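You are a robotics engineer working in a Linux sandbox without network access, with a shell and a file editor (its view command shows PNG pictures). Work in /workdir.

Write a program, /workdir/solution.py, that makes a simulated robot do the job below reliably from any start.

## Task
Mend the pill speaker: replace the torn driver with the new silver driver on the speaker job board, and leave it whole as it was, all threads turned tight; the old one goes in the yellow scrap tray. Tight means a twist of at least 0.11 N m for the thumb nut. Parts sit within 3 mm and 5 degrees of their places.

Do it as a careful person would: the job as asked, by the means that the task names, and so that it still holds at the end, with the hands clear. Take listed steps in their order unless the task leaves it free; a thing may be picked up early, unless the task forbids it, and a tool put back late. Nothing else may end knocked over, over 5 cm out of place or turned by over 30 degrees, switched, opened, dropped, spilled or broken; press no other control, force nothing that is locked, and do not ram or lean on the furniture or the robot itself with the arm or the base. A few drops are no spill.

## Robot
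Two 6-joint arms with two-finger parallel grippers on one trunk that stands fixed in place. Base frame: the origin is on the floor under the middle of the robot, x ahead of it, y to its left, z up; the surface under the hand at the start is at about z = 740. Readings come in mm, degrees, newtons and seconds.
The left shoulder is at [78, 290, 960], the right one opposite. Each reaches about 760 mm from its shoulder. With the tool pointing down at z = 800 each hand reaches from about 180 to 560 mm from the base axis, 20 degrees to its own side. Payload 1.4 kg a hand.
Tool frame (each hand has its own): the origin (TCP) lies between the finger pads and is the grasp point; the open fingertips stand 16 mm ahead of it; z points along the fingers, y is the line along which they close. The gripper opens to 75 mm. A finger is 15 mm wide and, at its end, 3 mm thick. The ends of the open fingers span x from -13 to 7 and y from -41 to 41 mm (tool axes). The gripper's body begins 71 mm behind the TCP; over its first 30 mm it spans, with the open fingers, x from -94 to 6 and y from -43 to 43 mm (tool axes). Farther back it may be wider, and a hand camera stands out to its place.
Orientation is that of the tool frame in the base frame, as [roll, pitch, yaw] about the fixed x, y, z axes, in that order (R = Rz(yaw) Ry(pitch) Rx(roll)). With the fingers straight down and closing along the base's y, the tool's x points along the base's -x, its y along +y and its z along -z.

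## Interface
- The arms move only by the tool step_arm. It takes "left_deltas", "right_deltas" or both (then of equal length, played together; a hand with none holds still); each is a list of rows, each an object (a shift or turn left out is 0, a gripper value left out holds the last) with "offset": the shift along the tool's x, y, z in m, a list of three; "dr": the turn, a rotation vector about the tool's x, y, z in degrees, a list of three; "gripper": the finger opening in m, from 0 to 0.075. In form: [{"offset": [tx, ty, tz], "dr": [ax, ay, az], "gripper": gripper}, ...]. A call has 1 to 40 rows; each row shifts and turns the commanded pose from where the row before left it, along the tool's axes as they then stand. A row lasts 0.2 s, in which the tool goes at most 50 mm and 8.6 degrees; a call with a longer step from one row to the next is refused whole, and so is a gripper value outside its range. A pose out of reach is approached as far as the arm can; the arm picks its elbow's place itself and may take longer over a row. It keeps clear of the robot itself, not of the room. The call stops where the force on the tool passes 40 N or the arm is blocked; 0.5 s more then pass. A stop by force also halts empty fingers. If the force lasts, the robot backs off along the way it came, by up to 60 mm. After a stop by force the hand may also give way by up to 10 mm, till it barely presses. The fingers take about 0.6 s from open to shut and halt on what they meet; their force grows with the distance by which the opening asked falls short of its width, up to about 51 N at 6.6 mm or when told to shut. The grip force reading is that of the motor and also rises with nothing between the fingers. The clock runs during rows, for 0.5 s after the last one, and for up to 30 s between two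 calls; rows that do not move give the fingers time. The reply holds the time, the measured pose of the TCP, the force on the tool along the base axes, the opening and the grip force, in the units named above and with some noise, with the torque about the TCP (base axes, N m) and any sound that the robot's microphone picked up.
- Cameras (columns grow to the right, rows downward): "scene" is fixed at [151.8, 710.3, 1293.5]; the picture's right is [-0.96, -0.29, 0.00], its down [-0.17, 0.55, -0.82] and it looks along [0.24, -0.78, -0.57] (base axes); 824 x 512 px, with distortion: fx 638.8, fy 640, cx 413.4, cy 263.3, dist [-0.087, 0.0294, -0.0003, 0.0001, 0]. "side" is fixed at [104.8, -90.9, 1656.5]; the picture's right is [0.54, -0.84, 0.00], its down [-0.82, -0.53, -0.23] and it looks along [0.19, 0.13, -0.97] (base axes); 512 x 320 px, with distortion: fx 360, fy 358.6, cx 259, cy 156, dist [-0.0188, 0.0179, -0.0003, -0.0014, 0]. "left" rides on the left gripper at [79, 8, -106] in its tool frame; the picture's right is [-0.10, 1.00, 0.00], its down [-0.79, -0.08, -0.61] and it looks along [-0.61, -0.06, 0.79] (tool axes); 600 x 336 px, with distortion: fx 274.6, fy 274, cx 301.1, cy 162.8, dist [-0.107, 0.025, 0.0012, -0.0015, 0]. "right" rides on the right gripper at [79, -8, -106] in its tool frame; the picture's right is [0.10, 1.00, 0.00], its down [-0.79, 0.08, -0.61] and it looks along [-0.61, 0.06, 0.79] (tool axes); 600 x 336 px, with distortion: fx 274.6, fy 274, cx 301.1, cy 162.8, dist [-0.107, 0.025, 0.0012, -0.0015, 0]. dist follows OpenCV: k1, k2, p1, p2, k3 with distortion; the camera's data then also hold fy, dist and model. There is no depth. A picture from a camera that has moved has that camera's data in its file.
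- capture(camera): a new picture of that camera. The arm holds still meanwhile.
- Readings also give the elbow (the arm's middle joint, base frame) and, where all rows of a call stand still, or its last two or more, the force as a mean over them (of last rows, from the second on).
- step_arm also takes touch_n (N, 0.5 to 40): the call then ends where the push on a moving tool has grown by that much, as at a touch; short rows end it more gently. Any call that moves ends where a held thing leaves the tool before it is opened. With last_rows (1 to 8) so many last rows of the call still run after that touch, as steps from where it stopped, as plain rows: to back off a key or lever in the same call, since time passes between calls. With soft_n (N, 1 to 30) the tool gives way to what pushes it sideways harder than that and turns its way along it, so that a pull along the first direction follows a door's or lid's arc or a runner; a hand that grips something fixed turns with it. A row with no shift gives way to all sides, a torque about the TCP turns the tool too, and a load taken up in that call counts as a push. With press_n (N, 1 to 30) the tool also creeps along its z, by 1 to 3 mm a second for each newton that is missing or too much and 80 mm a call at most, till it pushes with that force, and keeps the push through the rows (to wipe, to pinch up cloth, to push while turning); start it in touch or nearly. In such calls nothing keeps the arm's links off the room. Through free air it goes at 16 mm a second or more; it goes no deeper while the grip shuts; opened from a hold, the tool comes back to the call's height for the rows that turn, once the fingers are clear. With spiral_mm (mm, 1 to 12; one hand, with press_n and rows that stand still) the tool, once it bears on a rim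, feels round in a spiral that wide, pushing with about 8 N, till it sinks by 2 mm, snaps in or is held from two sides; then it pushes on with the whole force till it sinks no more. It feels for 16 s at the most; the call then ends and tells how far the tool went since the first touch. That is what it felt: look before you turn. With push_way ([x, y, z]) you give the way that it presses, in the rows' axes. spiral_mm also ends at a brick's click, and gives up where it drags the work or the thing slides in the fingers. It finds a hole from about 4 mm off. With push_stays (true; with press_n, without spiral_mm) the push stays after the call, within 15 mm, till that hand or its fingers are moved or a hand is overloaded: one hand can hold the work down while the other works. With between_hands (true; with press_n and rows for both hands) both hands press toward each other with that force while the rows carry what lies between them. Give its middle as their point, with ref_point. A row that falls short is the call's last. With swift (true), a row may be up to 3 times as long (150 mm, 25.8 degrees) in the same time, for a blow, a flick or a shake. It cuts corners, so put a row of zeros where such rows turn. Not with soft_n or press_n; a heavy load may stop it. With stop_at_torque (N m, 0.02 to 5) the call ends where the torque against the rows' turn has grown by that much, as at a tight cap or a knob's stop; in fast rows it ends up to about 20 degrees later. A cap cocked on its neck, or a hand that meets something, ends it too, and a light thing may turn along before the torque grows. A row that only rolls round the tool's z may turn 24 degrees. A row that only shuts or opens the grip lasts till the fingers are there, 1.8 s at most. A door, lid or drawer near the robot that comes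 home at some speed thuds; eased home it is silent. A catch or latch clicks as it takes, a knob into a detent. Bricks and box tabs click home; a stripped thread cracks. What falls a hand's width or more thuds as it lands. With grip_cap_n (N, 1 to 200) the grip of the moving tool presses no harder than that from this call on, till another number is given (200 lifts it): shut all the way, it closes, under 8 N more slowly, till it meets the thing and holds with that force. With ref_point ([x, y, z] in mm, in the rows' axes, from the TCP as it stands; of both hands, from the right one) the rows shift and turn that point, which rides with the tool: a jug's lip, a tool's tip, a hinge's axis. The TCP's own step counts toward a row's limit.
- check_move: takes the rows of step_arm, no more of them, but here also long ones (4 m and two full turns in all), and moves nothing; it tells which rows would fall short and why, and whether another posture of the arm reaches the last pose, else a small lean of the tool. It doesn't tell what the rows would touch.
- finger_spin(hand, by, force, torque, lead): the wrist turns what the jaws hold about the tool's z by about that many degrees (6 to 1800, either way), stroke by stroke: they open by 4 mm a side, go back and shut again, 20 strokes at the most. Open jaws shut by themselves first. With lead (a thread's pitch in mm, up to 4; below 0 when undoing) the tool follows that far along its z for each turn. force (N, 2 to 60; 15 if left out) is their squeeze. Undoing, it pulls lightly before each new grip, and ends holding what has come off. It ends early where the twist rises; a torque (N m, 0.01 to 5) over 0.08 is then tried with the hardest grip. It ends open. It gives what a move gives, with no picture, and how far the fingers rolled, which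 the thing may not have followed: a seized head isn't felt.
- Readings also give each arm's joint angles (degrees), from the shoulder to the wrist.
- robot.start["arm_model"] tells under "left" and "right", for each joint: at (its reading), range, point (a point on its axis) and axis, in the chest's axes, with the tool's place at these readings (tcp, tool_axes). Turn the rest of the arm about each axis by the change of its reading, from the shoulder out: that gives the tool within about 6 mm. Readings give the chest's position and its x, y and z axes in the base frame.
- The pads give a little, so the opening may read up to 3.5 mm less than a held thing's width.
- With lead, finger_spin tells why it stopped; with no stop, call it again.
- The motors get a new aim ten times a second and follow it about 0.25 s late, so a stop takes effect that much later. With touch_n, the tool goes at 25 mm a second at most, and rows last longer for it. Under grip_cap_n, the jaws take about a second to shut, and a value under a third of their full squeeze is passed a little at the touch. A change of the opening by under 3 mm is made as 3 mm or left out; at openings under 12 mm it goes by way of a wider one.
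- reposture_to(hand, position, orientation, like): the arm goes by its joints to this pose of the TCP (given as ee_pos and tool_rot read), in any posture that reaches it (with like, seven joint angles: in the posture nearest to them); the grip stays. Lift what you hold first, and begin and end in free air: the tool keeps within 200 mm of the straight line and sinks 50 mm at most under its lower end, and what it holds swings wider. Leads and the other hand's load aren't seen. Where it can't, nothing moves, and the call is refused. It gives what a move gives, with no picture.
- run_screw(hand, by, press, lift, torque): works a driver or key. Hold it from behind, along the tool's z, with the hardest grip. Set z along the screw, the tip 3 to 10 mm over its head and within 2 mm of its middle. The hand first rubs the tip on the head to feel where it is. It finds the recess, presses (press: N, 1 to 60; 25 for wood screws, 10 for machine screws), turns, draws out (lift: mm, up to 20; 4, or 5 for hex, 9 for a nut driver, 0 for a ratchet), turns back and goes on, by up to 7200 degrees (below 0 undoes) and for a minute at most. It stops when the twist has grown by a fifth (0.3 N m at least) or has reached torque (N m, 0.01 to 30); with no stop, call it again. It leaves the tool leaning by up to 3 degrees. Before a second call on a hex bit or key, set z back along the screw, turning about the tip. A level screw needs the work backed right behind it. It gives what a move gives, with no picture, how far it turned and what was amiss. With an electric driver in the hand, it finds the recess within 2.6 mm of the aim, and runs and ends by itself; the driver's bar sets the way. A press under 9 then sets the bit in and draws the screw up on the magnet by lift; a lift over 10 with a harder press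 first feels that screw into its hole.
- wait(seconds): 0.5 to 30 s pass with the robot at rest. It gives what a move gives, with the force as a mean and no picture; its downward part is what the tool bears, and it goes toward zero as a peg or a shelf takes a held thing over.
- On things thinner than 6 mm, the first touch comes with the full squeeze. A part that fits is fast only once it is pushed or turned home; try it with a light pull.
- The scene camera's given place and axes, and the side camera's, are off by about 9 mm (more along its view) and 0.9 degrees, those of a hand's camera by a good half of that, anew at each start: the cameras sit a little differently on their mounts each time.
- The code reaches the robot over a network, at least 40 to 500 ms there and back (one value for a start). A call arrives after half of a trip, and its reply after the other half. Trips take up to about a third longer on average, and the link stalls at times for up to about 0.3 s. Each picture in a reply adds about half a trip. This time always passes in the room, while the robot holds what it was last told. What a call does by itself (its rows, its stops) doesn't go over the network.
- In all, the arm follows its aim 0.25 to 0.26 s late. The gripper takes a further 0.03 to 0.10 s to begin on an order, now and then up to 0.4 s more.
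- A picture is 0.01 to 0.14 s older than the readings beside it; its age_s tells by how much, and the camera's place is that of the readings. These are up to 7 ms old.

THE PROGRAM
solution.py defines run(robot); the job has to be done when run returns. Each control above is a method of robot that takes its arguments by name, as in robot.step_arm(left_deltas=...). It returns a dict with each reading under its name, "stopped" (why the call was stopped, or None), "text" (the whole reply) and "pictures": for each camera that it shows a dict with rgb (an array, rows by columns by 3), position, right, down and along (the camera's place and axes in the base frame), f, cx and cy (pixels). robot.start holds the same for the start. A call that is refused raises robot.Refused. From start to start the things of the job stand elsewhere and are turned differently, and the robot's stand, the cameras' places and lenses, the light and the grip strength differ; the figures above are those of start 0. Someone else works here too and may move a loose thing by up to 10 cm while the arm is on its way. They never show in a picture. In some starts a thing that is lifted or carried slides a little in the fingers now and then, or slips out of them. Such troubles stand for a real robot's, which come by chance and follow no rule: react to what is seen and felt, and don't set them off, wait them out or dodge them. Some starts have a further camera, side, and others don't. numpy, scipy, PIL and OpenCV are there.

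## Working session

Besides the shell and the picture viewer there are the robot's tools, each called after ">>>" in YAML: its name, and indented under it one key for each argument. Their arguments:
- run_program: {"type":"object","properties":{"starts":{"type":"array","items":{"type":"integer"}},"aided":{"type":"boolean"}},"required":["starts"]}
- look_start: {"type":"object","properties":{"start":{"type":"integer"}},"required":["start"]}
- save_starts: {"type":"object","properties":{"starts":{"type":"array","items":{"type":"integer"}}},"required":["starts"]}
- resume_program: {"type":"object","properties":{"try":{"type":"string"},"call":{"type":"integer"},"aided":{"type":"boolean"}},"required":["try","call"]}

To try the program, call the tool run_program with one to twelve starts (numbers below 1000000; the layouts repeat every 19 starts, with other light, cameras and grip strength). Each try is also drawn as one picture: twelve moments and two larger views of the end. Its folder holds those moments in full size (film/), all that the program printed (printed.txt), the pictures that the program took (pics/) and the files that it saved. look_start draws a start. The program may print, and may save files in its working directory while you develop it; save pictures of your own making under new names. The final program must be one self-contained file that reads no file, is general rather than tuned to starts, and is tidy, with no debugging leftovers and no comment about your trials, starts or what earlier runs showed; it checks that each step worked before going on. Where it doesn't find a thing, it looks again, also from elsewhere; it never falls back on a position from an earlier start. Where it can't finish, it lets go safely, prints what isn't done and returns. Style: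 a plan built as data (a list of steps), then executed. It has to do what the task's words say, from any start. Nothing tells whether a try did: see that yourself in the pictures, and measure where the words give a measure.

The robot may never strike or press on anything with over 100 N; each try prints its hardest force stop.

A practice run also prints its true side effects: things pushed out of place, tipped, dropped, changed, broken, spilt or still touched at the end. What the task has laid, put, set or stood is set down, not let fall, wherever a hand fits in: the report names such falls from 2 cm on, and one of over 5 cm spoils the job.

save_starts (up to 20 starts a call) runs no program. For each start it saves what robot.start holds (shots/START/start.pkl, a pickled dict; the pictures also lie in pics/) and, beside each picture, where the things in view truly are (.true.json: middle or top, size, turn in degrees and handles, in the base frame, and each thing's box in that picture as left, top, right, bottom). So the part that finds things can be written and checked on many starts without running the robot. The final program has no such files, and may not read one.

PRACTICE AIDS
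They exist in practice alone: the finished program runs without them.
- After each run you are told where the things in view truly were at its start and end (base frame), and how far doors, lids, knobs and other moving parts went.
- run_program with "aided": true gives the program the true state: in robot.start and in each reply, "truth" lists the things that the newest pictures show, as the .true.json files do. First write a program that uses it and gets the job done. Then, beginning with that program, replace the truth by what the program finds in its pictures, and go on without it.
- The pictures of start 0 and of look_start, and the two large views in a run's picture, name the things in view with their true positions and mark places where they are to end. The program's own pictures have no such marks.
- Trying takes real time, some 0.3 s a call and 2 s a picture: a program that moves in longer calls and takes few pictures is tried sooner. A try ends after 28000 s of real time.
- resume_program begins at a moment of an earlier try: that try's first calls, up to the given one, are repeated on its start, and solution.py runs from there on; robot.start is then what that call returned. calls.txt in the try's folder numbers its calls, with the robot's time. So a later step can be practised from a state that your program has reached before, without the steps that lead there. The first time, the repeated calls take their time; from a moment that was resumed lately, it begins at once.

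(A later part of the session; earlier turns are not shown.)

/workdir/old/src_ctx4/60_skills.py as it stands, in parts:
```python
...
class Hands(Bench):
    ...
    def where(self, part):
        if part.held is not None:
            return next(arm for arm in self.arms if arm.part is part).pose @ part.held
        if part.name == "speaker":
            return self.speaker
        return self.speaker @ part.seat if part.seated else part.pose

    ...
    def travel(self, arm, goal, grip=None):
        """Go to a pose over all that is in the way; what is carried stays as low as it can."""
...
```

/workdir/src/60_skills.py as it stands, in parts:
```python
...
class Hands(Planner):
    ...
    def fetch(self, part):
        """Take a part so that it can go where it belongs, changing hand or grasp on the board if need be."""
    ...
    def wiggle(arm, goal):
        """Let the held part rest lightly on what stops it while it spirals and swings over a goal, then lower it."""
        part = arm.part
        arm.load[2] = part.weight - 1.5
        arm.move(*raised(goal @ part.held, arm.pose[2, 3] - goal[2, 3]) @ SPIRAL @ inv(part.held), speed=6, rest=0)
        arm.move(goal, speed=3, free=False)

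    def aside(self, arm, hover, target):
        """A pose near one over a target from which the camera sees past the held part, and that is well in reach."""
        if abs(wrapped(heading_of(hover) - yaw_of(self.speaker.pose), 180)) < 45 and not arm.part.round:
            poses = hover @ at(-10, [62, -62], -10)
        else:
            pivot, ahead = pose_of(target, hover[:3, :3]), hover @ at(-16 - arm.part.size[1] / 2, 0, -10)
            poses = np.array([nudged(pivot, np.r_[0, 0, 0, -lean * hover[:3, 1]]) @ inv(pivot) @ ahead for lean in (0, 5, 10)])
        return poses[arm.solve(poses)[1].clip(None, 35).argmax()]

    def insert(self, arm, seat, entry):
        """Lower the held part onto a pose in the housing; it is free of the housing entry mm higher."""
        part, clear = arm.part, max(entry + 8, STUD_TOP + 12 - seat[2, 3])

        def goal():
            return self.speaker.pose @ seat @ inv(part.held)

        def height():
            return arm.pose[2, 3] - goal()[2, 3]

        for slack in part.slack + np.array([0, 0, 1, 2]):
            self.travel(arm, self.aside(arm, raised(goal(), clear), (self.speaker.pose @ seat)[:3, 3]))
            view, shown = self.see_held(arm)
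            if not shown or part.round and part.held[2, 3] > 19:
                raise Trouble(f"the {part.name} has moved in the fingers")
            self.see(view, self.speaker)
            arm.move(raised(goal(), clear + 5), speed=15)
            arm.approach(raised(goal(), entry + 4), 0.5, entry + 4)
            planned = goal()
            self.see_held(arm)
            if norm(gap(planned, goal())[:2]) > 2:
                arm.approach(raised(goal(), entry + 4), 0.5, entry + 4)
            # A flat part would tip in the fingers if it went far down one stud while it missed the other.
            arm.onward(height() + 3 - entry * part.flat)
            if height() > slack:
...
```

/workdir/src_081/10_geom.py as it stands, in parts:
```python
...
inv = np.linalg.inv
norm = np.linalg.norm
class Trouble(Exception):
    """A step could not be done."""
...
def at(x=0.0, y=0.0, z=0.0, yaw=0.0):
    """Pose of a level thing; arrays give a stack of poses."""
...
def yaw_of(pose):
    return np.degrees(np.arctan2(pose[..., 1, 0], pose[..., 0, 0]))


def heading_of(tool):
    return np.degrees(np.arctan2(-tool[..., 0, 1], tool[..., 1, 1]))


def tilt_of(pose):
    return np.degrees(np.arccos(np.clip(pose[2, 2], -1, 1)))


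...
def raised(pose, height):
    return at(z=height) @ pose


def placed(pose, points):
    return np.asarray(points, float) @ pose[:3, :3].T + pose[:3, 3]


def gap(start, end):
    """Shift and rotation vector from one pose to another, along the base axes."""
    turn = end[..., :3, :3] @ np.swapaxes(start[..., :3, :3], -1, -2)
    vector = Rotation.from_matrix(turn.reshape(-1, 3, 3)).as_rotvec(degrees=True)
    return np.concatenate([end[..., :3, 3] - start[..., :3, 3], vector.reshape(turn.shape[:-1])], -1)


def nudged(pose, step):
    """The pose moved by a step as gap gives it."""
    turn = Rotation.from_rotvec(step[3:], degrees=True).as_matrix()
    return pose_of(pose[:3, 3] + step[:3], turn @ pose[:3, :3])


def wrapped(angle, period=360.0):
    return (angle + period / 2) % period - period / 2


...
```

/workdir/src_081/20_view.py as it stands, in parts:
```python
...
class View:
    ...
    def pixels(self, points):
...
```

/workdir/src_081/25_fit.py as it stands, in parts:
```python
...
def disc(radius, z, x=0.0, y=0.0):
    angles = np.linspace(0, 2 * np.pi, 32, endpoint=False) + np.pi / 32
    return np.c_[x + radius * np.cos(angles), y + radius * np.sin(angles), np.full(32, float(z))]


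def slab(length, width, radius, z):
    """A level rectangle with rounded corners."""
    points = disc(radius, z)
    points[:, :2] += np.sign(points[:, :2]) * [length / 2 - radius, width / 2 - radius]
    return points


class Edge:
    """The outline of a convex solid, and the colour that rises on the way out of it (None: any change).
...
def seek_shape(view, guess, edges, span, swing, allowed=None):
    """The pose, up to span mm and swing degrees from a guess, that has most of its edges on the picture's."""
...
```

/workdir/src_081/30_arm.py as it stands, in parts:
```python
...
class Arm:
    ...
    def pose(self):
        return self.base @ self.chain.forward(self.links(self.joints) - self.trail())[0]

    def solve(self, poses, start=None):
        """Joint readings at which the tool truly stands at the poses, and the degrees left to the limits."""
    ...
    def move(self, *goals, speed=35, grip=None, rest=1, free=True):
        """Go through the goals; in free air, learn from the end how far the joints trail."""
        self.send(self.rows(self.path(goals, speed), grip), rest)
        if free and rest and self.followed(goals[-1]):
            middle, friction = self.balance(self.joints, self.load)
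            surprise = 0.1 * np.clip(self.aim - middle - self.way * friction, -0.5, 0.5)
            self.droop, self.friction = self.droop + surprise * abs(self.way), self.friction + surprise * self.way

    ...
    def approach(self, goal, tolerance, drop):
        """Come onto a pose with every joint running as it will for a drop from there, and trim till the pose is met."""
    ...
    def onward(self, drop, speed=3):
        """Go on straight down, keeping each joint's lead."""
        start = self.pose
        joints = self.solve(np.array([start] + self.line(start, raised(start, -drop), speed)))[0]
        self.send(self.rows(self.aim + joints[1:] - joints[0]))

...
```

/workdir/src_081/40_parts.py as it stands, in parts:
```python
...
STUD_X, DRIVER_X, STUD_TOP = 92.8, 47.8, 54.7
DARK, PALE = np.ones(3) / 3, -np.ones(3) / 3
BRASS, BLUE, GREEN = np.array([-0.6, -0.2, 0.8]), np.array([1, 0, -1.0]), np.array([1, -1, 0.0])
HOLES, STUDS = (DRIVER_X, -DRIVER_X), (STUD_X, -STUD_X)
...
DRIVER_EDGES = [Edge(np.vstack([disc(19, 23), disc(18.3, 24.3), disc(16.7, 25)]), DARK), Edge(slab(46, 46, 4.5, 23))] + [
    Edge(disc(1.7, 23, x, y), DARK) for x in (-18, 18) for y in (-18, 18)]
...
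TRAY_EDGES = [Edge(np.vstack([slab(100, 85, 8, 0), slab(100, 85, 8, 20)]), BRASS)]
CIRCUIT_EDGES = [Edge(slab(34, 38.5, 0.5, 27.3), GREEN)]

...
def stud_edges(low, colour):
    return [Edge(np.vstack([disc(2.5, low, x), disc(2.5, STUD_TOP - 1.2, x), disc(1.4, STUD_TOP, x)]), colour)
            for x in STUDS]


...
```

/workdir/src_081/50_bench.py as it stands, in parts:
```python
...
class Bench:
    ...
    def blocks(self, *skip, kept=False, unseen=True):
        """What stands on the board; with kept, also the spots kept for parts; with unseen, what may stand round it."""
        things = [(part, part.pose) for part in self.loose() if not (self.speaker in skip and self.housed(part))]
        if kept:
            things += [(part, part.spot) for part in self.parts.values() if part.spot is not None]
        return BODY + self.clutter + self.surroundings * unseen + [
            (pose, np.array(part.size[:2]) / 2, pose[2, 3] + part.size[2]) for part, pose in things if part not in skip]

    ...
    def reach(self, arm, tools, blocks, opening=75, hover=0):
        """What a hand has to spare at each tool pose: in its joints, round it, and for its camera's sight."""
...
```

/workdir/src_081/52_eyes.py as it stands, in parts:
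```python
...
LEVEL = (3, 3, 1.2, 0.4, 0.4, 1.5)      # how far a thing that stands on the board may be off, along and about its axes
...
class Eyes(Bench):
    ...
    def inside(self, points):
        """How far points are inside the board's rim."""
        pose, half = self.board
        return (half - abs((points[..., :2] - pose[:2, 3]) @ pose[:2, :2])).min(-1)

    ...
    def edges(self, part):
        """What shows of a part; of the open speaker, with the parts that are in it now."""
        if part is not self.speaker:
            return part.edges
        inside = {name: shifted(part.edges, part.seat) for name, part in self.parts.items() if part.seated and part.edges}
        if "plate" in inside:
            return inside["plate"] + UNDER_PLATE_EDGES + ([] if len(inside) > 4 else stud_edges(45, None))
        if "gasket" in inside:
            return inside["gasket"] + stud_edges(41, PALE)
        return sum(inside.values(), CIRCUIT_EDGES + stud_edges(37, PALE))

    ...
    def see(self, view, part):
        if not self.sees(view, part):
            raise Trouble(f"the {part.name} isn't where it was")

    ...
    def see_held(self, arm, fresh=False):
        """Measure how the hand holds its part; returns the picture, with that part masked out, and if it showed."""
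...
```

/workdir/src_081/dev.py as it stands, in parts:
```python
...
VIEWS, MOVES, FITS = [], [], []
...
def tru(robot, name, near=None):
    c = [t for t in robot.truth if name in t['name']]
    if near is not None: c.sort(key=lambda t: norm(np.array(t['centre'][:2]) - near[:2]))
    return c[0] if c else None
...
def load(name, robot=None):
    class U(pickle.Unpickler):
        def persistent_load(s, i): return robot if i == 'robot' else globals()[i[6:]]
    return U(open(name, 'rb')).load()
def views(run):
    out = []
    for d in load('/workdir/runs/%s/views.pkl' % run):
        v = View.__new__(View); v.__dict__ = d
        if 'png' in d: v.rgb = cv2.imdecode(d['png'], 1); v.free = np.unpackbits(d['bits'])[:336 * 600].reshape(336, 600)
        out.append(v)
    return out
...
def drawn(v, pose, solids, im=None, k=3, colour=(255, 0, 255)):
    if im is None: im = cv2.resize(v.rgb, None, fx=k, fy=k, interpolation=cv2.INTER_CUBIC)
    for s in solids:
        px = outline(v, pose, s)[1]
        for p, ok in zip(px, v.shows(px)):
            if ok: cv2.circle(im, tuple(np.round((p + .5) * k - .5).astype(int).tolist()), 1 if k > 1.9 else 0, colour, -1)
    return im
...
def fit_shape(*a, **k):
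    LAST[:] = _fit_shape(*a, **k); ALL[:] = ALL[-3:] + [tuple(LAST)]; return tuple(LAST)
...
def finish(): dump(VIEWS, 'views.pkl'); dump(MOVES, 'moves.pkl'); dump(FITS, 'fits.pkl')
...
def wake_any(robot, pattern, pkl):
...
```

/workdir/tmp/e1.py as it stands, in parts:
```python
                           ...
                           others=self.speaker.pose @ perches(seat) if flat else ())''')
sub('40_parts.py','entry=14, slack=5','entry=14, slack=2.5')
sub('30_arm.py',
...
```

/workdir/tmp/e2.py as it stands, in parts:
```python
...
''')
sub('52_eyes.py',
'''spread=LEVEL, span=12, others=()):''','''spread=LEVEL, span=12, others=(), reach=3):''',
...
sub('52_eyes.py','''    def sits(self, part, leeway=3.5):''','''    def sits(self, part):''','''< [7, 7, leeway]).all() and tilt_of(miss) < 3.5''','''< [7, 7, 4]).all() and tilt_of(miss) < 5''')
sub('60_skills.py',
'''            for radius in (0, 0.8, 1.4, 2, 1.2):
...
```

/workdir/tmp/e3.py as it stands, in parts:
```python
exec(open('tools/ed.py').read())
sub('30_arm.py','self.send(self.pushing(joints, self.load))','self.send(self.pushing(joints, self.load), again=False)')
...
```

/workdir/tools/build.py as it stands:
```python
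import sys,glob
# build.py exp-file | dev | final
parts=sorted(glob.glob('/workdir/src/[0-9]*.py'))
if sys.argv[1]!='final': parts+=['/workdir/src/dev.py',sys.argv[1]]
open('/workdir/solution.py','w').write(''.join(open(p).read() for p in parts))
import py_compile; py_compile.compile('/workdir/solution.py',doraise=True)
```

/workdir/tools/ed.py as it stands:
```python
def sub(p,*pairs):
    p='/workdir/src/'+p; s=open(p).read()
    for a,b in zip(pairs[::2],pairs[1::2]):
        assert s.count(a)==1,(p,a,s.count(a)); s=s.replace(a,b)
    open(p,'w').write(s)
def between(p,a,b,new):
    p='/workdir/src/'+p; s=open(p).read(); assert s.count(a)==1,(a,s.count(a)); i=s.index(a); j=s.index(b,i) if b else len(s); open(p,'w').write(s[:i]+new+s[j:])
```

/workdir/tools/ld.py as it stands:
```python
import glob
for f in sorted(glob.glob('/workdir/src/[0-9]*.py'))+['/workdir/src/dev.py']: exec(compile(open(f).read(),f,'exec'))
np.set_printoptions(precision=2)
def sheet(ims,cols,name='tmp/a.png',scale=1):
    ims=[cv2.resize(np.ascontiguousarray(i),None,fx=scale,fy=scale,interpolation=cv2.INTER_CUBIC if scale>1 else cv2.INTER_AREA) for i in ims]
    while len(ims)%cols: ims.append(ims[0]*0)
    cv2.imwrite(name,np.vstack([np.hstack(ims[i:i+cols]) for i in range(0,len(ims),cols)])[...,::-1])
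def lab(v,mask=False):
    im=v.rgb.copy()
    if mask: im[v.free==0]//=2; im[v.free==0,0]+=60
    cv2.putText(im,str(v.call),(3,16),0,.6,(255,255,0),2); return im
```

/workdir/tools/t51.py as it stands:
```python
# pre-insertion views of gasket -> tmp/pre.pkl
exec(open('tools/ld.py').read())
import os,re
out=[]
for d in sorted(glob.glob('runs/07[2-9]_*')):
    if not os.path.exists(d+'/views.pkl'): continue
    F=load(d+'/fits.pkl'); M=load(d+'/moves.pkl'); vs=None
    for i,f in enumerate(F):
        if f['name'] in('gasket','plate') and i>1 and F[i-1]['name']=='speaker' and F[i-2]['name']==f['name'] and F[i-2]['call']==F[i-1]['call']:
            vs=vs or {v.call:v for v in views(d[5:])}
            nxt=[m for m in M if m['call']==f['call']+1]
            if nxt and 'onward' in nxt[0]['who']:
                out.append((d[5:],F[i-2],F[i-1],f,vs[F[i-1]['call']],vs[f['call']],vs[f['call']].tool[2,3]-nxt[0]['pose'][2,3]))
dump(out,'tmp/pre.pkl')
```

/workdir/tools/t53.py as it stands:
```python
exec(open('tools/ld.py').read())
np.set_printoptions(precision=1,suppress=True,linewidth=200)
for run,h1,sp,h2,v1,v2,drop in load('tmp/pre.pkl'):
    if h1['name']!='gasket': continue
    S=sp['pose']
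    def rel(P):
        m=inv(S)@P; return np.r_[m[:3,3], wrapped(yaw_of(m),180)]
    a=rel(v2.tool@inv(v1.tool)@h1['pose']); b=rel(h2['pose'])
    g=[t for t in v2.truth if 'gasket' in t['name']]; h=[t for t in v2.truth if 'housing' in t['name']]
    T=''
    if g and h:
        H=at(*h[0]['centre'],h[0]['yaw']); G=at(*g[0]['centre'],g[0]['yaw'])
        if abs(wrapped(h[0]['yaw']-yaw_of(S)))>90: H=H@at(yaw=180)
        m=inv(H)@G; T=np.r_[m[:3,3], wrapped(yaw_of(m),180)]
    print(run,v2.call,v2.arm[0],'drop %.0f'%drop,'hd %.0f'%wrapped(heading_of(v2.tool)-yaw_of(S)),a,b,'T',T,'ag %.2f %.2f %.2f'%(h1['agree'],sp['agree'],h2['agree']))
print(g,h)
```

```bash
cd /workdir && sed -i "s/runs\/07\[2-9\]_\*/runs\/081_*/" tools/t51.py && sed -i "s/-nxt\[0\]\['pose'\]\[2,3\]/-[m for m in M if m['call']>f['call']][2]['pose'][2,3]/" tools/t51.py && python tools/t51.py && python tools/t53.py | head -30 && python - <<'E'
exec(open('tools/ld.py').read())
ims=[]
for run,h1,sp,h2,v1,v2,drop in load('tmp/pre.pkl'):
    if h1['name']=='gasket' and run[-2:] in('60','67','70') and run not in [r for r,_ in ims]:
        im=drawn(v1,sp['pose'],sp['edges'],k=2); 
        ims+=[(run,im[:560,250:1000]),(run,drawn(v2,h2['pose'],h2['edges'],drawn(v2,sp['pose'],stud_edges(37,None),k=2,colour=(0,255,0)),k=2)[:560,250:1000])]
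ims=[i for _,i in ims]
sheet(ims[::2]+ims[1::2],3,scale=0.85)
E
```

```text
081_start57 374 l drop 22 hd -180 [ 0.5 -0.7 59.9 -0.1] [ 1.5 -0.8 60.4 -0.1] T [-0.2  1.  35.   0. ] ag 0.77 0.80 0.87
081_start58 397 l drop 19 hd 0 [-0.2  0.  58.1 -0. ] [ 0.7 -0.3 55.5  0.2] T [ 1.   0.3 31.   0. ] ag 0.73 0.72 0.75
081_start59 383 l drop 13 hd -180 [ 0.1 -0.6 59.6  0.2] [-0.5 -0.6 58.3 -0. ] T [-0.  1. 33.  1.] ag 0.82 0.73 0.77
081_start59 394 l drop 11 hd 180 [-0.  -0.5 58.7  0. ] [-0.9 -0.5 57.5 -0.2] T [-1.  1. 32.  1.] ag 0.81 0.75 0.71
081_start59 407 l drop 12 hd 180 [-0.4  0.5 58.3 -0.1] [-1.3  0.4 57.3 -0.4] T [-2.  1. 32.  0.] ag 0.82 0.73 0.79
081_start59 420 l drop 19 hd -180 [-0.  -0.1 59.   0.2] [-1.1 -0.2 58.1  0.2] T [-1. -0. 33.  1.] ag 0.84 0.77 0.78
081_start60 524 l drop 20 hd -0 [ 0.2  0.1 59.  -0.1] [ 0.5  0.1 57.6 -0.1] T [ 0.7  1.2 32.   0. ] ag 0.68 0.74 0.74
081_start62 368 l drop 19 hd 180 [ 0.7 -1.7 58.  -0.1] [ 1.7 -1.8 58.1 -0.2] T [ 1. -1. 32.  0.] ag 0.76 0.76 0.84
081_start63 381 l drop 19 hd 0 [ 0.8 -0.5 58.2  0. ] [ 0.9 -0.6 56.8  0. ] T [ 1.   0.2 32.   0. ] ag 0.75 0.73 0.81
081_start65 393 r drop 19 hd -180 [-0.8 -1.  58.6 -0. ] [ 0.1 -1.2 58.6 -0.1] T [-0.6 -3.1 33.   0. ] ag 0.80 0.75 0.87
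081_start66 378 l drop 19 hd -179 [ 0.6 -0.5 57.7  0.2] [ 1.4 -0.6 57.2  0.2] T [ 1.2 -0.7 32.   0. ] ag 0.77 0.68 0.85
081_start67 371 l drop 19 hd 0 [ 0.6  0.9 59.6 -0.1] [-0.   0.8 56.4  0.2] T [-0.9 -0.5 32.   1. ] ag 0.76 0.83 0.80
081_start70 399 l drop 16 hd -180 [-0.6 -0.3 59.4  0. ] [ 0.3 -0.5 59.9 -0.2] T [ 0.8  1.2 35.   1. ] ag 0.83 0.75 0.80
081_start70 430 l drop 12 hd -180 [ 0.7  3.2 56.7 -0.1] [ 1.3  3.3 57.4 -0.1] T [ 0.1  4.1 31.   0. ] ag 0.89 0.76 0.73
081_start70 445 l drop 21 hd -180 [-0.1 -1.5 60.2 -0. ] [-1.  -1.5 59.   0.1] T [-1.  -0.2 34.   0. ] ag 0.90 0.77 0.84
081_start73 351 l drop 14 hd -179 [ 0.4  0.5 59.1  0.1] [ 1.4  0.6 58.9  0.2] T [ 0.1  2.  34.   1. ] ag 0.71 0.72 0.85
081_start73 380 l drop 19 hd 180 [ 0.8  0.4 58.8 -0.1] [-0.8  0.6 56.6 -0.3] T [-0.9  2.  33.   0. ] ag 0.71 0.72 0.74
[{'name': 'driver gasket', 'centre': [440.0, 157.0, 809.0], 'size': [212.0, 50.0, 5.0], 'yaw': -87.0, 'tilt': 1, 'foot_top_z': [805.0, 813.0]}] [{'name': 'pill speaker housing', 'centre': [442.0, 158.0, 776.0], 'size': [230.0, 58.0, 55.0], 'yaw': -87.0, 'tilt': 0, 'foot_top_z': [749.0, 804.0]}]
```

View /workdir/tmp/a.png

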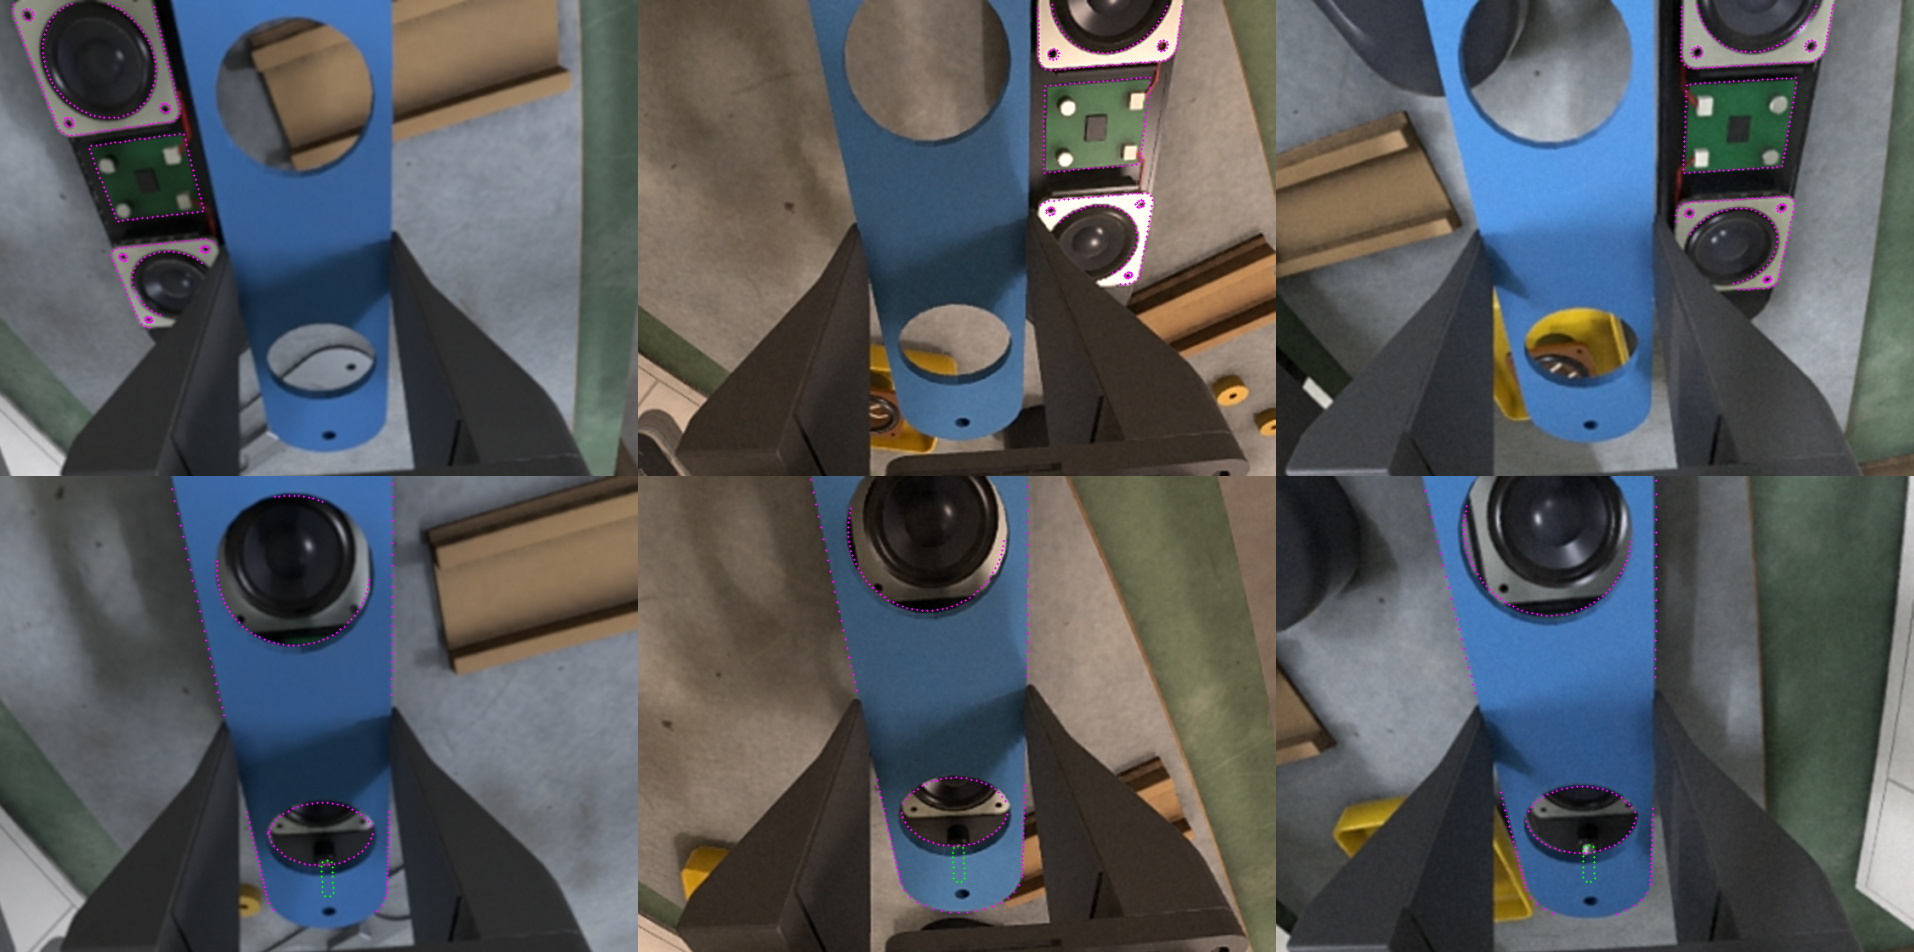

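```bash
cd /workdir && python - <<'E'
exec(open('tools/ld.py').read())
ims=[]
H=[Edge(slab(230,58,29,22))]
for run in ('081_start59','081_start70'):
    F=load('runs/%s/fits.pkl'%run); vs={v.call:v for v in views(run)}
    fs=[f for f in F if f['name']=='speaker' and len(f['edges'])==15]
    print([f['call'] for f in fs])
    for f in (fs[0],fs[2]):
        v=vs[f['call']]; v.rgb=(255*(v.rgb/255)**0.6).astype(np.uint8)
        im=drawn(v,f['pose'],H,drawn(v,f['pose'],f['edges'],k=3),k=3,colour=(0,255,0))
        ims.append(im[:660,450:1450])
sheet(ims,2,scale=0.95)
E
```

```text
[310, 312, 376, 390, 401, 414]
[323, 325, 392, 406, 422, 437]
```

View /workdir/tmp/a.png

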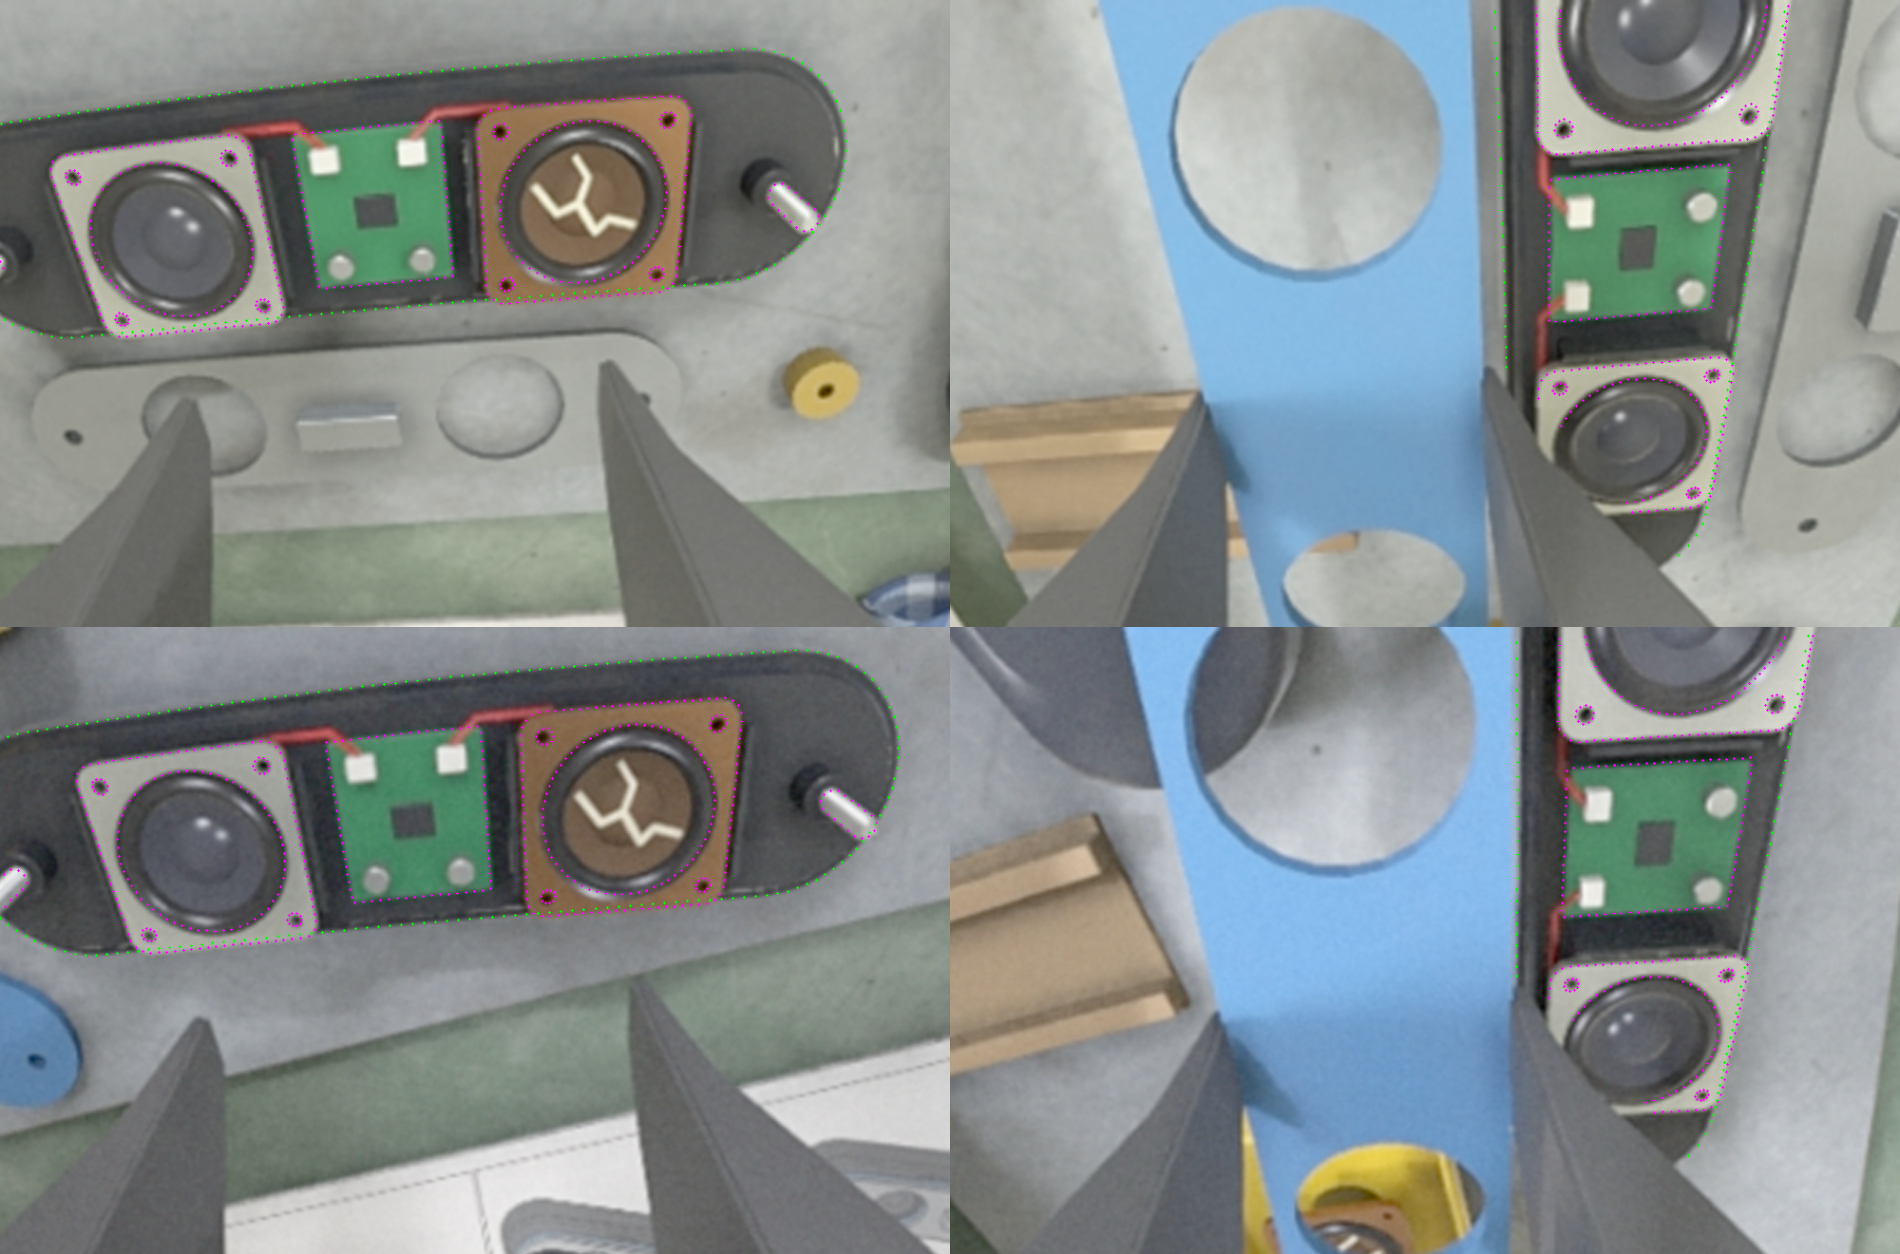

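```bash
cd /workdir && cat > tools/t57.py <<'E'
exec(open('tools/ld.py').read())
np.set_printoptions(precision=1,suppress=True,linewidth=200)
FIX=[Edge(slab(230,58,29,22),DARK)]+CIRCUIT_EDGES+stud_edges(37,PALE)
D=[];E0=[];E1=[]
for d in sorted(glob.glob('runs/081_*')):
    run=d[5:]; F=load(d+'/fits.pkl'); vs={v.call:v for v in views(run)}
    for i,f in enumerate(F):
        if f['name']=='speaker' and len(f['edges']) in (15,9) and f['pose'] is not None and f['edges'][0].solid[0,2]==27.3:
            v=vs[f['call']]; v.free=np.unpackbits(f['free'])[:336*600].reshape(336,600)
            p,sc=seek_shape(v,f['guess'],FIX,12,5); p,ag=fit_shape(v,p,FIX,LEVEL)
            m=inv(f['pose'])@p; dd=np.r_[m[:3,3],yaw_of(m)]
            held=F[i-1]['name'] if F[i-1]['call']==f['call'] else ''
            if held=='gasket':
                T=lambda n:[t for t in v.truth if n in t['name']][0]
                R=at(yaw=heading_of(v.tool))[:3,:3]; G=F[i-1]['pose']; e=[]
                for S in (f['pose'],p):
                    e.append(np.r_[((placed(G,[0,0,2.5])-placed(S,[0,0,27.4]))-(np.array(T('gasket')['centre'])-T('housing')['centre']))@R, wrapped(yaw_of(G)-yaw_of(S)-T('gasket')['yaw']+T('housing')['yaw'],180)])
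                E0.append(e[0]);E1.append(e[1])
                print(run,f['call'],dd,'ag %.2f %.2f'%(f['agree'],ag),'side %.0f'%((G[:3,3]-p[:3,3])@R)[1],*e)
            else: D.append(np.r_[dd,ag,sc])
D=np.array(D); np.set_printoptions(precision=2); print(len(D),D.mean(0),D.std(0),D.min(0),D.max(0))
for E in (E0,E1): print(np.mean(E,0),np.sqrt(np.mean(np.square(E),0)))
E
python tools/t57.py
```

```text
081_start57 366 [-0.1  0.3  0.7 -0.8] ag 0.80 0.75 side -63 [ 0.8  1.1 -0.5 -0.1] [ 0.9  1.4 -1.2  0.7]
081_start58 391 [-0.3  0.3  1.  -0.3] ag 0.72 0.60 side 64 [-0.4 -1.2  2.9 -0.7] [ 0.1 -1.5  1.9 -0.4]
081_start59 376 [ 0.6 -0.1  0.5 -0.9] ag 0.73 0.67 side -63 [-0.7  1.6  1.5 -0.9] [-0.   1.5  1.  -0. ]
081_start59 390 [ 0.5 -0.1  0.5 -1. ] ag 0.75 0.68 side -63 [-0.3  1.8  2.1 -0.4] [0.4 1.7 1.6 0.7]
081_start59 401 [ 0.6 -0.2  0.2 -0.9] ag 0.73 0.67 side -64 [-0.4  0.9  1.6 -0.3] [0.3 0.7 1.3 0.6]
081_start59 414 [ 0.3  0.3  0.9 -1.1] ag 0.77 0.66 side -62 [-1.1  0.3  1.9 -0. ] [-0.6  0.5  1.   1.1]
081_start60 520 [-0.4  0.4  1.1 -0.6] ag 0.74 0.66 side 63 [-0.5 -0.7  2.4 -0.9] [ 0.1 -1.1  1.3 -0.2]
081_start62 360 [ 0.2  0.2  0.9 -1. ] ag 0.76 0.74 side -64 [-0.2  0.2  1.1 -0. ] [0.2 0.4 0.2 1. ]
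081_start63 375 [-0.2  0.4  0.9 -0.1] ag 0.73 0.65 side 63 [ 0.4 -0.4  1.5  0.6] [ 0.8 -0.7  0.6  0.7]
081_start65 385 [-0.1 -0.2  0.6  1. ] ag 0.75 0.71 side 63 [-0.2 -1.4  1.2  0.5] [-0.2 -1.4  0.6 -0.5]
081_start66 374 [ 0.1  0.8  0.7 -0.4] ag 0.68 0.70 side -61 [0.7 0.3 1.6 0.2] [0.9 1.1 1.  0.6]
081_start67 365 [-0.3 -0.4  0.3 -2.6] ag 0.83 0.56 side -58 [ 1.3  0.5  0.9 -0.4] [1.6 0.8 0.6 2.2]
081_start70 392 [ 0.1  0.3  0.6 -0.8] ag 0.75 0.65 side -61 [ 1.   1.1 -0.  -0.3] [ 1.2  1.3 -0.7  0.5]
081_start70 406 [-0.1 -0.2  0.1 -0.8] ag 0.78 0.65 side -68 [ 3.4  0.1 -4.1  0.1] [ 3.3 -0.2 -4.2  0.9]
081_start70 422 [ 0.4  0.1  0.4 -0.8] ag 0.76 0.60 side -62 [-0.7  1.2  0.6 -0.6] [-0.2  1.3  0.2  0.2]
081_start70 437 [-0.1  0.2  0.6 -0.9] ag 0.77 0.69 side -61 [-0.4  1.1  1.5 -0.6] [-0.4  1.2  0.9  0.3]
081_start73 345 [ 0.5  0.4  1.4 -0.5] ag 0.72 0.66 side -59 [-1.   0.5  1.2 -0.3] [-0.3  0.8 -0.2  0.3]
081_start73 358 [ 0.1 -0.1  0.7 -0.6] ag 0.75 0.70 side -66 [ 1.5 -0.  -5.6  1.4] [ 1.7 -0.2 -6.2  2. ]
081_start73 374 [ 0.5 -0.1  0.6 -0.8] ag 0.72 0.59 side -65 [-2.5  1.5  2.6 -0.2] [-1.9  1.3  2.   0.6]
35 [-0.1  -0.01 -0.48  0.13  0.83  0.66] [0.65 0.31 0.4  0.52 0.1  0.08] [-1.41 -0.67 -1.45 -1.37  0.46  0.36] [1.59 1.06 0.47 2.1  0.94 0.73]
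[ 0.04  0.45  0.76 -0.15] [1.21 0.99 2.23 0.57]
[0.41 0.47 0.09 0.59] [1.15 1.1  2.01 0.9 ]
```

```bash
cd /workdir && sed -i 's/22),DARK)\]/22),DARK,1)]/; s/.side %.0f.%((G\[:3,3\]-p\[:3,3\])@R)\[1\],/"n",v.shows(outline(v,p,FIX[0])[1]).sum(),/' tools/t57.py && python tools/t57.py
```

```text
081_start57 366 [-0.1  0.4  0.6 -0.7] ag 0.80 0.92 n 0 [ 0.8  1.1 -0.5 -0.1] [ 0.8  1.4 -1.1  0.6]
081_start58 391 [-0.5  0.2  1.5  0.6] ag 0.72 0.67 n 0 [-0.4 -1.2  2.9 -0.7] [ 0.2 -1.4  1.4 -1.3]
081_start59 376 [ 0.7  0.5  1.4 -0.5] ag 0.73 0.83 n 0 [-0.7  1.6  1.5 -0.9] [ 0.1  2.1  0.1 -0.4]
081_start59 390 [ 0.7  0.5  1.4 -0.9] ag 0.75 0.79 n 0 [-0.3  1.8  2.1 -0.4] [0.6 2.2 0.8 0.5]
081_start59 401 [ 0.6  0.4  1.2 -1.2] ag 0.73 0.73 n 0 [-0.4  0.9  1.6 -0.3] [0.4 1.3 0.4 0.9]
081_start59 414 [ 0.3  0.2  1.  -0.5] ag 0.77 0.82 n 0 [-1.1  0.3  1.9 -0. ] [-0.6  0.5  0.9  0.5]
081_start60 520 [-0.5  0.4  1.4 -0.4] ag 0.74 0.77 n 0 [-0.5 -0.7  2.4 -0.9] [ 0.3 -1.1  1.  -0.5]
081_start62 360 [ 0.5  0.6  1.6 -0.8] ag 0.76 0.88 n 0 [-0.2  0.2  1.1 -0. ] [ 0.5  0.8 -0.5  0.8]
081_start63 375 [-0.2  0.4  0.9 -0.5] ag 0.73 0.85 n 0 [ 0.4 -0.4  1.5  0.6] [ 0.8 -0.7  0.6  1.1]
081_start65 385 [-0.  -0.2  1.   1.3] ag 0.75 0.83 n 0 [-0.2 -1.4  1.2  0.5] [-0.1 -1.5  0.2 -0.8]
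081_start66 374 [0.  0.8 0.7 0.2] ag 0.68 0.85 n 0 [0.7 0.3 1.6 0.2] [ 0.9  1.1  0.9 -0. ]
081_start67 365 [-0.4 -0.1  1.1 -0.7] ag 0.83 0.72 n 0 [ 1.3  0.5  0.9 -0.4] [ 1.8  0.6 -0.2  0.3]
081_start70 392 [ 0.2  0.4  0.8 -0.5] ag 0.75 0.76 n 0 [ 1.   1.1 -0.  -0.3] [ 1.3  1.4 -0.8  0.3]
081_start70 406 [ 0.1  0.2  0.7 -1.4] ag 0.78 0.74 n 6 [ 3.4  0.1 -4.1  0.1] [ 3.5  0.2 -4.8  1.5]
081_start70 422 [0.3 0.3 0.8 0.3] ag 0.76 0.63 n 0 [-0.7  1.2  0.6 -0.6] [-0.2  1.5 -0.2 -0.8]
081_start70 437 [-0.   0.3  0.7  0.3] ag 0.77 0.71 n 0 [-0.4  1.1  1.5 -0.6] [-0.3  1.3  0.8 -0.9]
081_start73 345 [ 0.6  0.4  1.6 -0.4] ag 0.72 0.76 n 0 [-1.   0.5  1.2 -0.3] [-0.2  0.9 -0.5  0.1]
081_start73 358 [ 0.1 -0.1  0.6 -0.6] ag 0.75 0.83 n 25 [ 1.5 -0.  -5.6  1.4] [ 1.7 -0.2 -6.2  2. ]
081_start73 374 [0.3 0.  0.8 0.2] ag 0.72 0.68 n 0 [-2.5  1.5  2.6 -0.2] [-2.   1.4  1.9 -0.4]
35 [ 0.05  0.14 -0.19  0.03  0.84  0.65] [0.55 0.3  0.43 0.29 0.07 0.06] [-0.9  -0.45 -1.12 -1.02  0.68  0.53] [1.68 1.22 1.02 0.79 0.95 0.77]
[ 0.04  0.45  0.76 -0.15] [1.21 0.99 2.23 0.57]
[ 0.49  0.61 -0.27  0.17] [1.21 1.25 1.97 0.87]
```

```bash
cd /workdir && cat > tools/t58.py <<'E'
exec(open('tools/ld.py').read())
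np.set_printoptions(precision=1,suppress=True,linewidth=200)
ims=[]
for run,h1,sp,h2,v1,v2,drop in load('tmp/pre.pkl'):
    if h1['name']!='gasket': continue
    S=sp['pose']; G=h2['pose']; R=at(yaw=heading_of(v2.tool))[:3,:3]
    near=min(HOLES,key=lambda x:norm(placed(S,[x,0,0])-v2.pose[:3,3]))
    D=S@at(near,0,13.6)
    v1.free=np.unpackbits(sp['free'])[:336*600].reshape(336,600)
    D1,a1=fit_shape(v1,D,DRIVER_EDGES,(3,3,.01,.01,.01,3))
    gx=min(HOLES,key=lambda x:norm(placed(G,[x,0,0])-v2.pose[:3,3]))
    m=np.zeros((336,600),np.uint8); cv2.fillPoly(m,[v2.pixels(placed(G,disc(18.5,0,gx))).round().astype(np.int32)],1); v2.free=m
    D2,a2=fit_shape(v2,D1,DRIVER_EDGES,(3,3,.01,.01,.01,1),5)
    print(run,v2.call,'drop %2.0f side %3.0f head %4.0f'%(drop,((v1.tool[:3,3]-v2.tool[:3,3])@R)[1],heading_of(v2.tool)),'own',(D1-D)[:2,3]@R[:2,:2],'pre-aside',(D2-D1)[:2,3]@R[:2,:2],'%.2f %.2f'%(a1,a2),'cam',(v2.pose[:3,3]-G[:3,3])@R,'gasket roll %.1f'%np.degrees((G[:3,2]@R)[1]),'spk roll %.1f'%np.degrees((S[:3,2]@R)[1]))
    if len(ims)<6 and run not in [r for r,_ in ims]: ims.append((run,drawn(v2,D1,DRIVER_EDGES,k=4)[:480,900:1400]))
sheet([i for _,i in ims],3)
E
python tools/t58.py
```

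```text
081_start57 374 drop 22 side -64 head -103 own [0.2 0.1] pre-aside [-0.8  0.1] 0.79 0.69 cam [-80.6   7.1 126. ] gasket roll 0.2 spk roll -0.0
081_start58 397 drop 19 side  64 head   75 own [ 0.3 -0.2] pre-aside [-0.4 -0.8] 0.79 0.88 cam [-81.2   5.  112.8] gasket roll -0.1 spk roll -0.1
081_start59 383 drop 13 side -64 head  -90 own [0.5 0.1] pre-aside [0.7 0.5] 0.74 0.79 cam [-81.7  12.9 121.1] gasket roll -0.0 spk roll -0.0
081_start59 394 drop 11 side -63 head  -90 own [0.3 0.1] pre-aside [0.5 0.8] 0.73 0.68 cam [-93.9  12.8 110.1] gasket roll -0.6 spk roll -0.1
081_start59 407 drop 12 side -63 head  -91 own [0.4 0.1] pre-aside [0.3 0.8] 0.71 0.80 cam [-103.9   13.6   99.7] gasket roll -0.5 spk roll -0.1
081_start59 420 drop 19 side -63 head  -90 own [0.5 0.2] pre-aside [0.8 0.4] 0.81 0.85 cam [-112.6   13.7   88.9] gasket roll -0.2 spk roll -0.1
081_start60 524 drop 20 side  63 head   76 own [ 0.4 -0.4] pre-aside [ 0.6 -1. ] 0.76 0.84 cam [-82.1   7.3 122.3] gasket roll 0.1 spk roll 0.0
081_start62 368 drop 19 side -66 head  -89 own [0.4 0.1] pre-aside [0.3 0.4] 0.72 0.74 cam [-70.9   8.4 119.8] gasket roll -0.2 spk roll 0.0
081_start63 381 drop 19 side  63 head   76 own [ 0.4 -0.4] pre-aside [ 0.3 -0.6] 0.79 0.90 cam [-78.9   8.4 115.6] gasket roll -0.1 spk roll 0.0
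081_start65 393 drop 19 side  62 head  -61 own [ 0.2 -0.2] pre-aside [ 0.2 -1.6] 0.72 0.89 cam [-76.2  -4.2 120.5] gasket roll -0.1 spk roll 0.1
081_start66 378 drop 19 side -62 head -105 own [0.3 0.2] pre-aside [0.7 0.1] 0.72 0.71 cam [-77.2   4.8 113.1] gasket roll 0.4 spk roll 0.0
081_start67 371 drop 19 side -59 head   64 own [0.1 0. ] pre-aside [0.3 1.3] 0.96 0.86 cam [-73.3   5.  124.7] gasket roll -0.4 spk roll -0.1
081_start70 399 drop 16 side -62 head -101 own [0.2 0.1] pre-aside [1.  1.1] 0.75 0.72 cam [-74.4  10.4 115.7] gasket roll 0.6 spk roll -0.0
081_start70 430 drop 12 side -59 head -102 own [0.2 0.1] pre-aside [-0.1  0.9] 0.78 0.64 cam [-95.1   9.4  95.1] gasket roll -0.1 spk roll -0.0
081_start70 445 drop 21 side -62 head -102 own [0.2 0.3] pre-aside [-0.3  0.9] 0.92 0.87 cam [-106.4    8.1   84.1] gasket roll -0.6 spk roll -0.0
081_start73 351 drop 14 side -58 head  -87 own [0.5 0.4] pre-aside [-0.8  0.5] 0.70 0.65 cam [-75.2   2.6 114.2] gasket roll -0.0 spk roll -0.0
081_start73 380 drop 19 side -64 head  -88 own [0.2 0.1] pre-aside [-0.6  0.8] 0.74 0.76 cam [-97.1   3.4  95.6] gasket roll -0.1 spk roll -0.1
```

```bash
cd /workdir && python - <<'E'
exec(open('tools/ed.py').read())
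sub('60_skills.py','''    def aside(self, arm, hover, target):
        """A pose near one over a target from which the camera sees past the held part, and that is well in reach."""
''','''    def asides(self, arm, hover, target):
        """Poses near one over a target from which the camera sees past the held part; where it can be, on both sides."""
''','''            poses = hover @ at(-10, [62, -62], -10)
''','''            poses = hover @ at(-10, [68, -68] - arm.mount[1, 3], -10)
            if self.reach(arm, poses, self.blocks(self.speaker), arm.width).min() > 0:
                return poses
''','return poses[arm.solve(poses)[1].clip(None, 35).argmax()]','return [poses[arm.solve(poses)[1].clip(None, 35).argmax()]]',
'''    def insert(self, arm, seat, entry):''','''    def see_past(self, arm, poses):
        """See the held part and the speaker from one pose or two; the speaker is taken to stand between the two finds."""
        part, finds = arm.part, []
        for pose in poses:
            self.travel(arm, pose)
            view, shown = self.see_held(arm)
            if not shown or part.round and part.held[2, 3] > 19:
                raise Trouble(f"the {part.name} has moved in the fingers")
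            self.see(view, self.speaker)
            finds.append(self.speaker.pose)
        self.speaker.pose = nudged(finds[0], gap(finds[0], finds[-1]) / 2)

    def insert(self, arm, seat, entry):''')
between('60_skills.py','            self.travel(arm, self.aside(arm','            arm.move(raised(goal(), clear + 5)','''            self.see_past(arm, self.asides(arm, raised(goal(), clear), (self.speaker.pose @ seat)[:3, 3]))
''')
sub('40_parts.py','CIRCUIT_EDGES = [Edge(slab(34, 38.5, 0.5, 27.3), GREEN)]','HOUSING_EDGES = [Edge(slab(34, 38.5, 0.5, 27.3), GREEN), Edge(slab(230, 58, 29, 22), DARK)]')
sub('52_eyes.py','''        return sum(inside.values(), CIRCUIT_EDGES + stud_edges(37, PALE))''','''        drivers = inside.values() if self.parts["gasket"].held is None else []      # their play is too much for the gasket
        return sum(drivers, HOUSING_EDGES + stud_edges(37, PALE))''')
E
cat > exp/e38.py <<'E'
def run(robot):
    b = wake_any(robot, '081*', 's12'); part = b.parts['gasket']; self = b
    way = b.fetch(part)
    arm, seat = way.arm, part.seat @ at(yaw=90 * round(yaw_of(inv(self.speaker.pose @ part.seat) @ way.pose) / 90))
    entry = part.entry; clear = max(entry + 8, STUD_TOP + 12 - seat[2, 3])
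    def goal(): return self.speaker.pose @ seat @ inv(part.held)
    def height(): return arm.pose[2, 3] - goal()[2, 3]
    for k in range(4):
        poses = self.asides(arm, raised(goal(), clear), (self.speaker.pose @ seat)[:3, 3])
        self.see_past(arm, poses)
        arm.move(raised(goal(), clear + 5), speed=15)
        arm.approach(raised(goal(), entry + 4), 0.5, entry + 4)
        self.see_held(arm)
        g, h = tru(b.robot, 'gasket'), tru(b.robot, 'housing'); T = None
        if g and h:
            H = at(*h['centre'], h['yaw'] + 180 * (abs(wrapped(h['yaw'] - yaw_of(b.speaker.pose))) > 90))
            m = inv(H) @ at(*g['centre'], g['yaw']); T = np.r_[m[:3, 3], wrapped(yaw_of(m), 180), g['tilt']]
        m = inv(b.speaker.pose) @ b.where(part)
        arm.onward(height() - entry + 3); h1 = height()
        self.wiggle(arm, goal()); h2 = MOVES[-2]['pose'][2, 3] - goal()[2, 3]; arm.load[2] = 0
        print(k, len(poses), 'est', np.r_[m[:2, 3], wrapped(yaw_of(m), 180)], 'T', T, 'h %.1f %.1f %.1f' % (h1, h2, height()), 'lean %.1f' % tilt_of(-arm.pose))
        arm.move(raised(goal(), entry + 10), speed=5, free=False)
    finish()
E
python tools/build.py exp/e38.py; grep -H "==== s12" runs/081_start{59,70,73}/log.txt
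```

```text
runs/081_start59/log.txt:==== s12 call 366 t 805 cpu 91
runs/081_start70/log.txt:==== s12 call 360 t 803 cpu 77
runs/081_start73/log.txt:==== s12 call 334 t 662 cpu 50
```

```bash
cd /workdir && sed -i 's/\[68, -68\]/[82, -82]/' src/60_skills.py && python tools/build.py exp/e38.py
```

```text
(no output)
```

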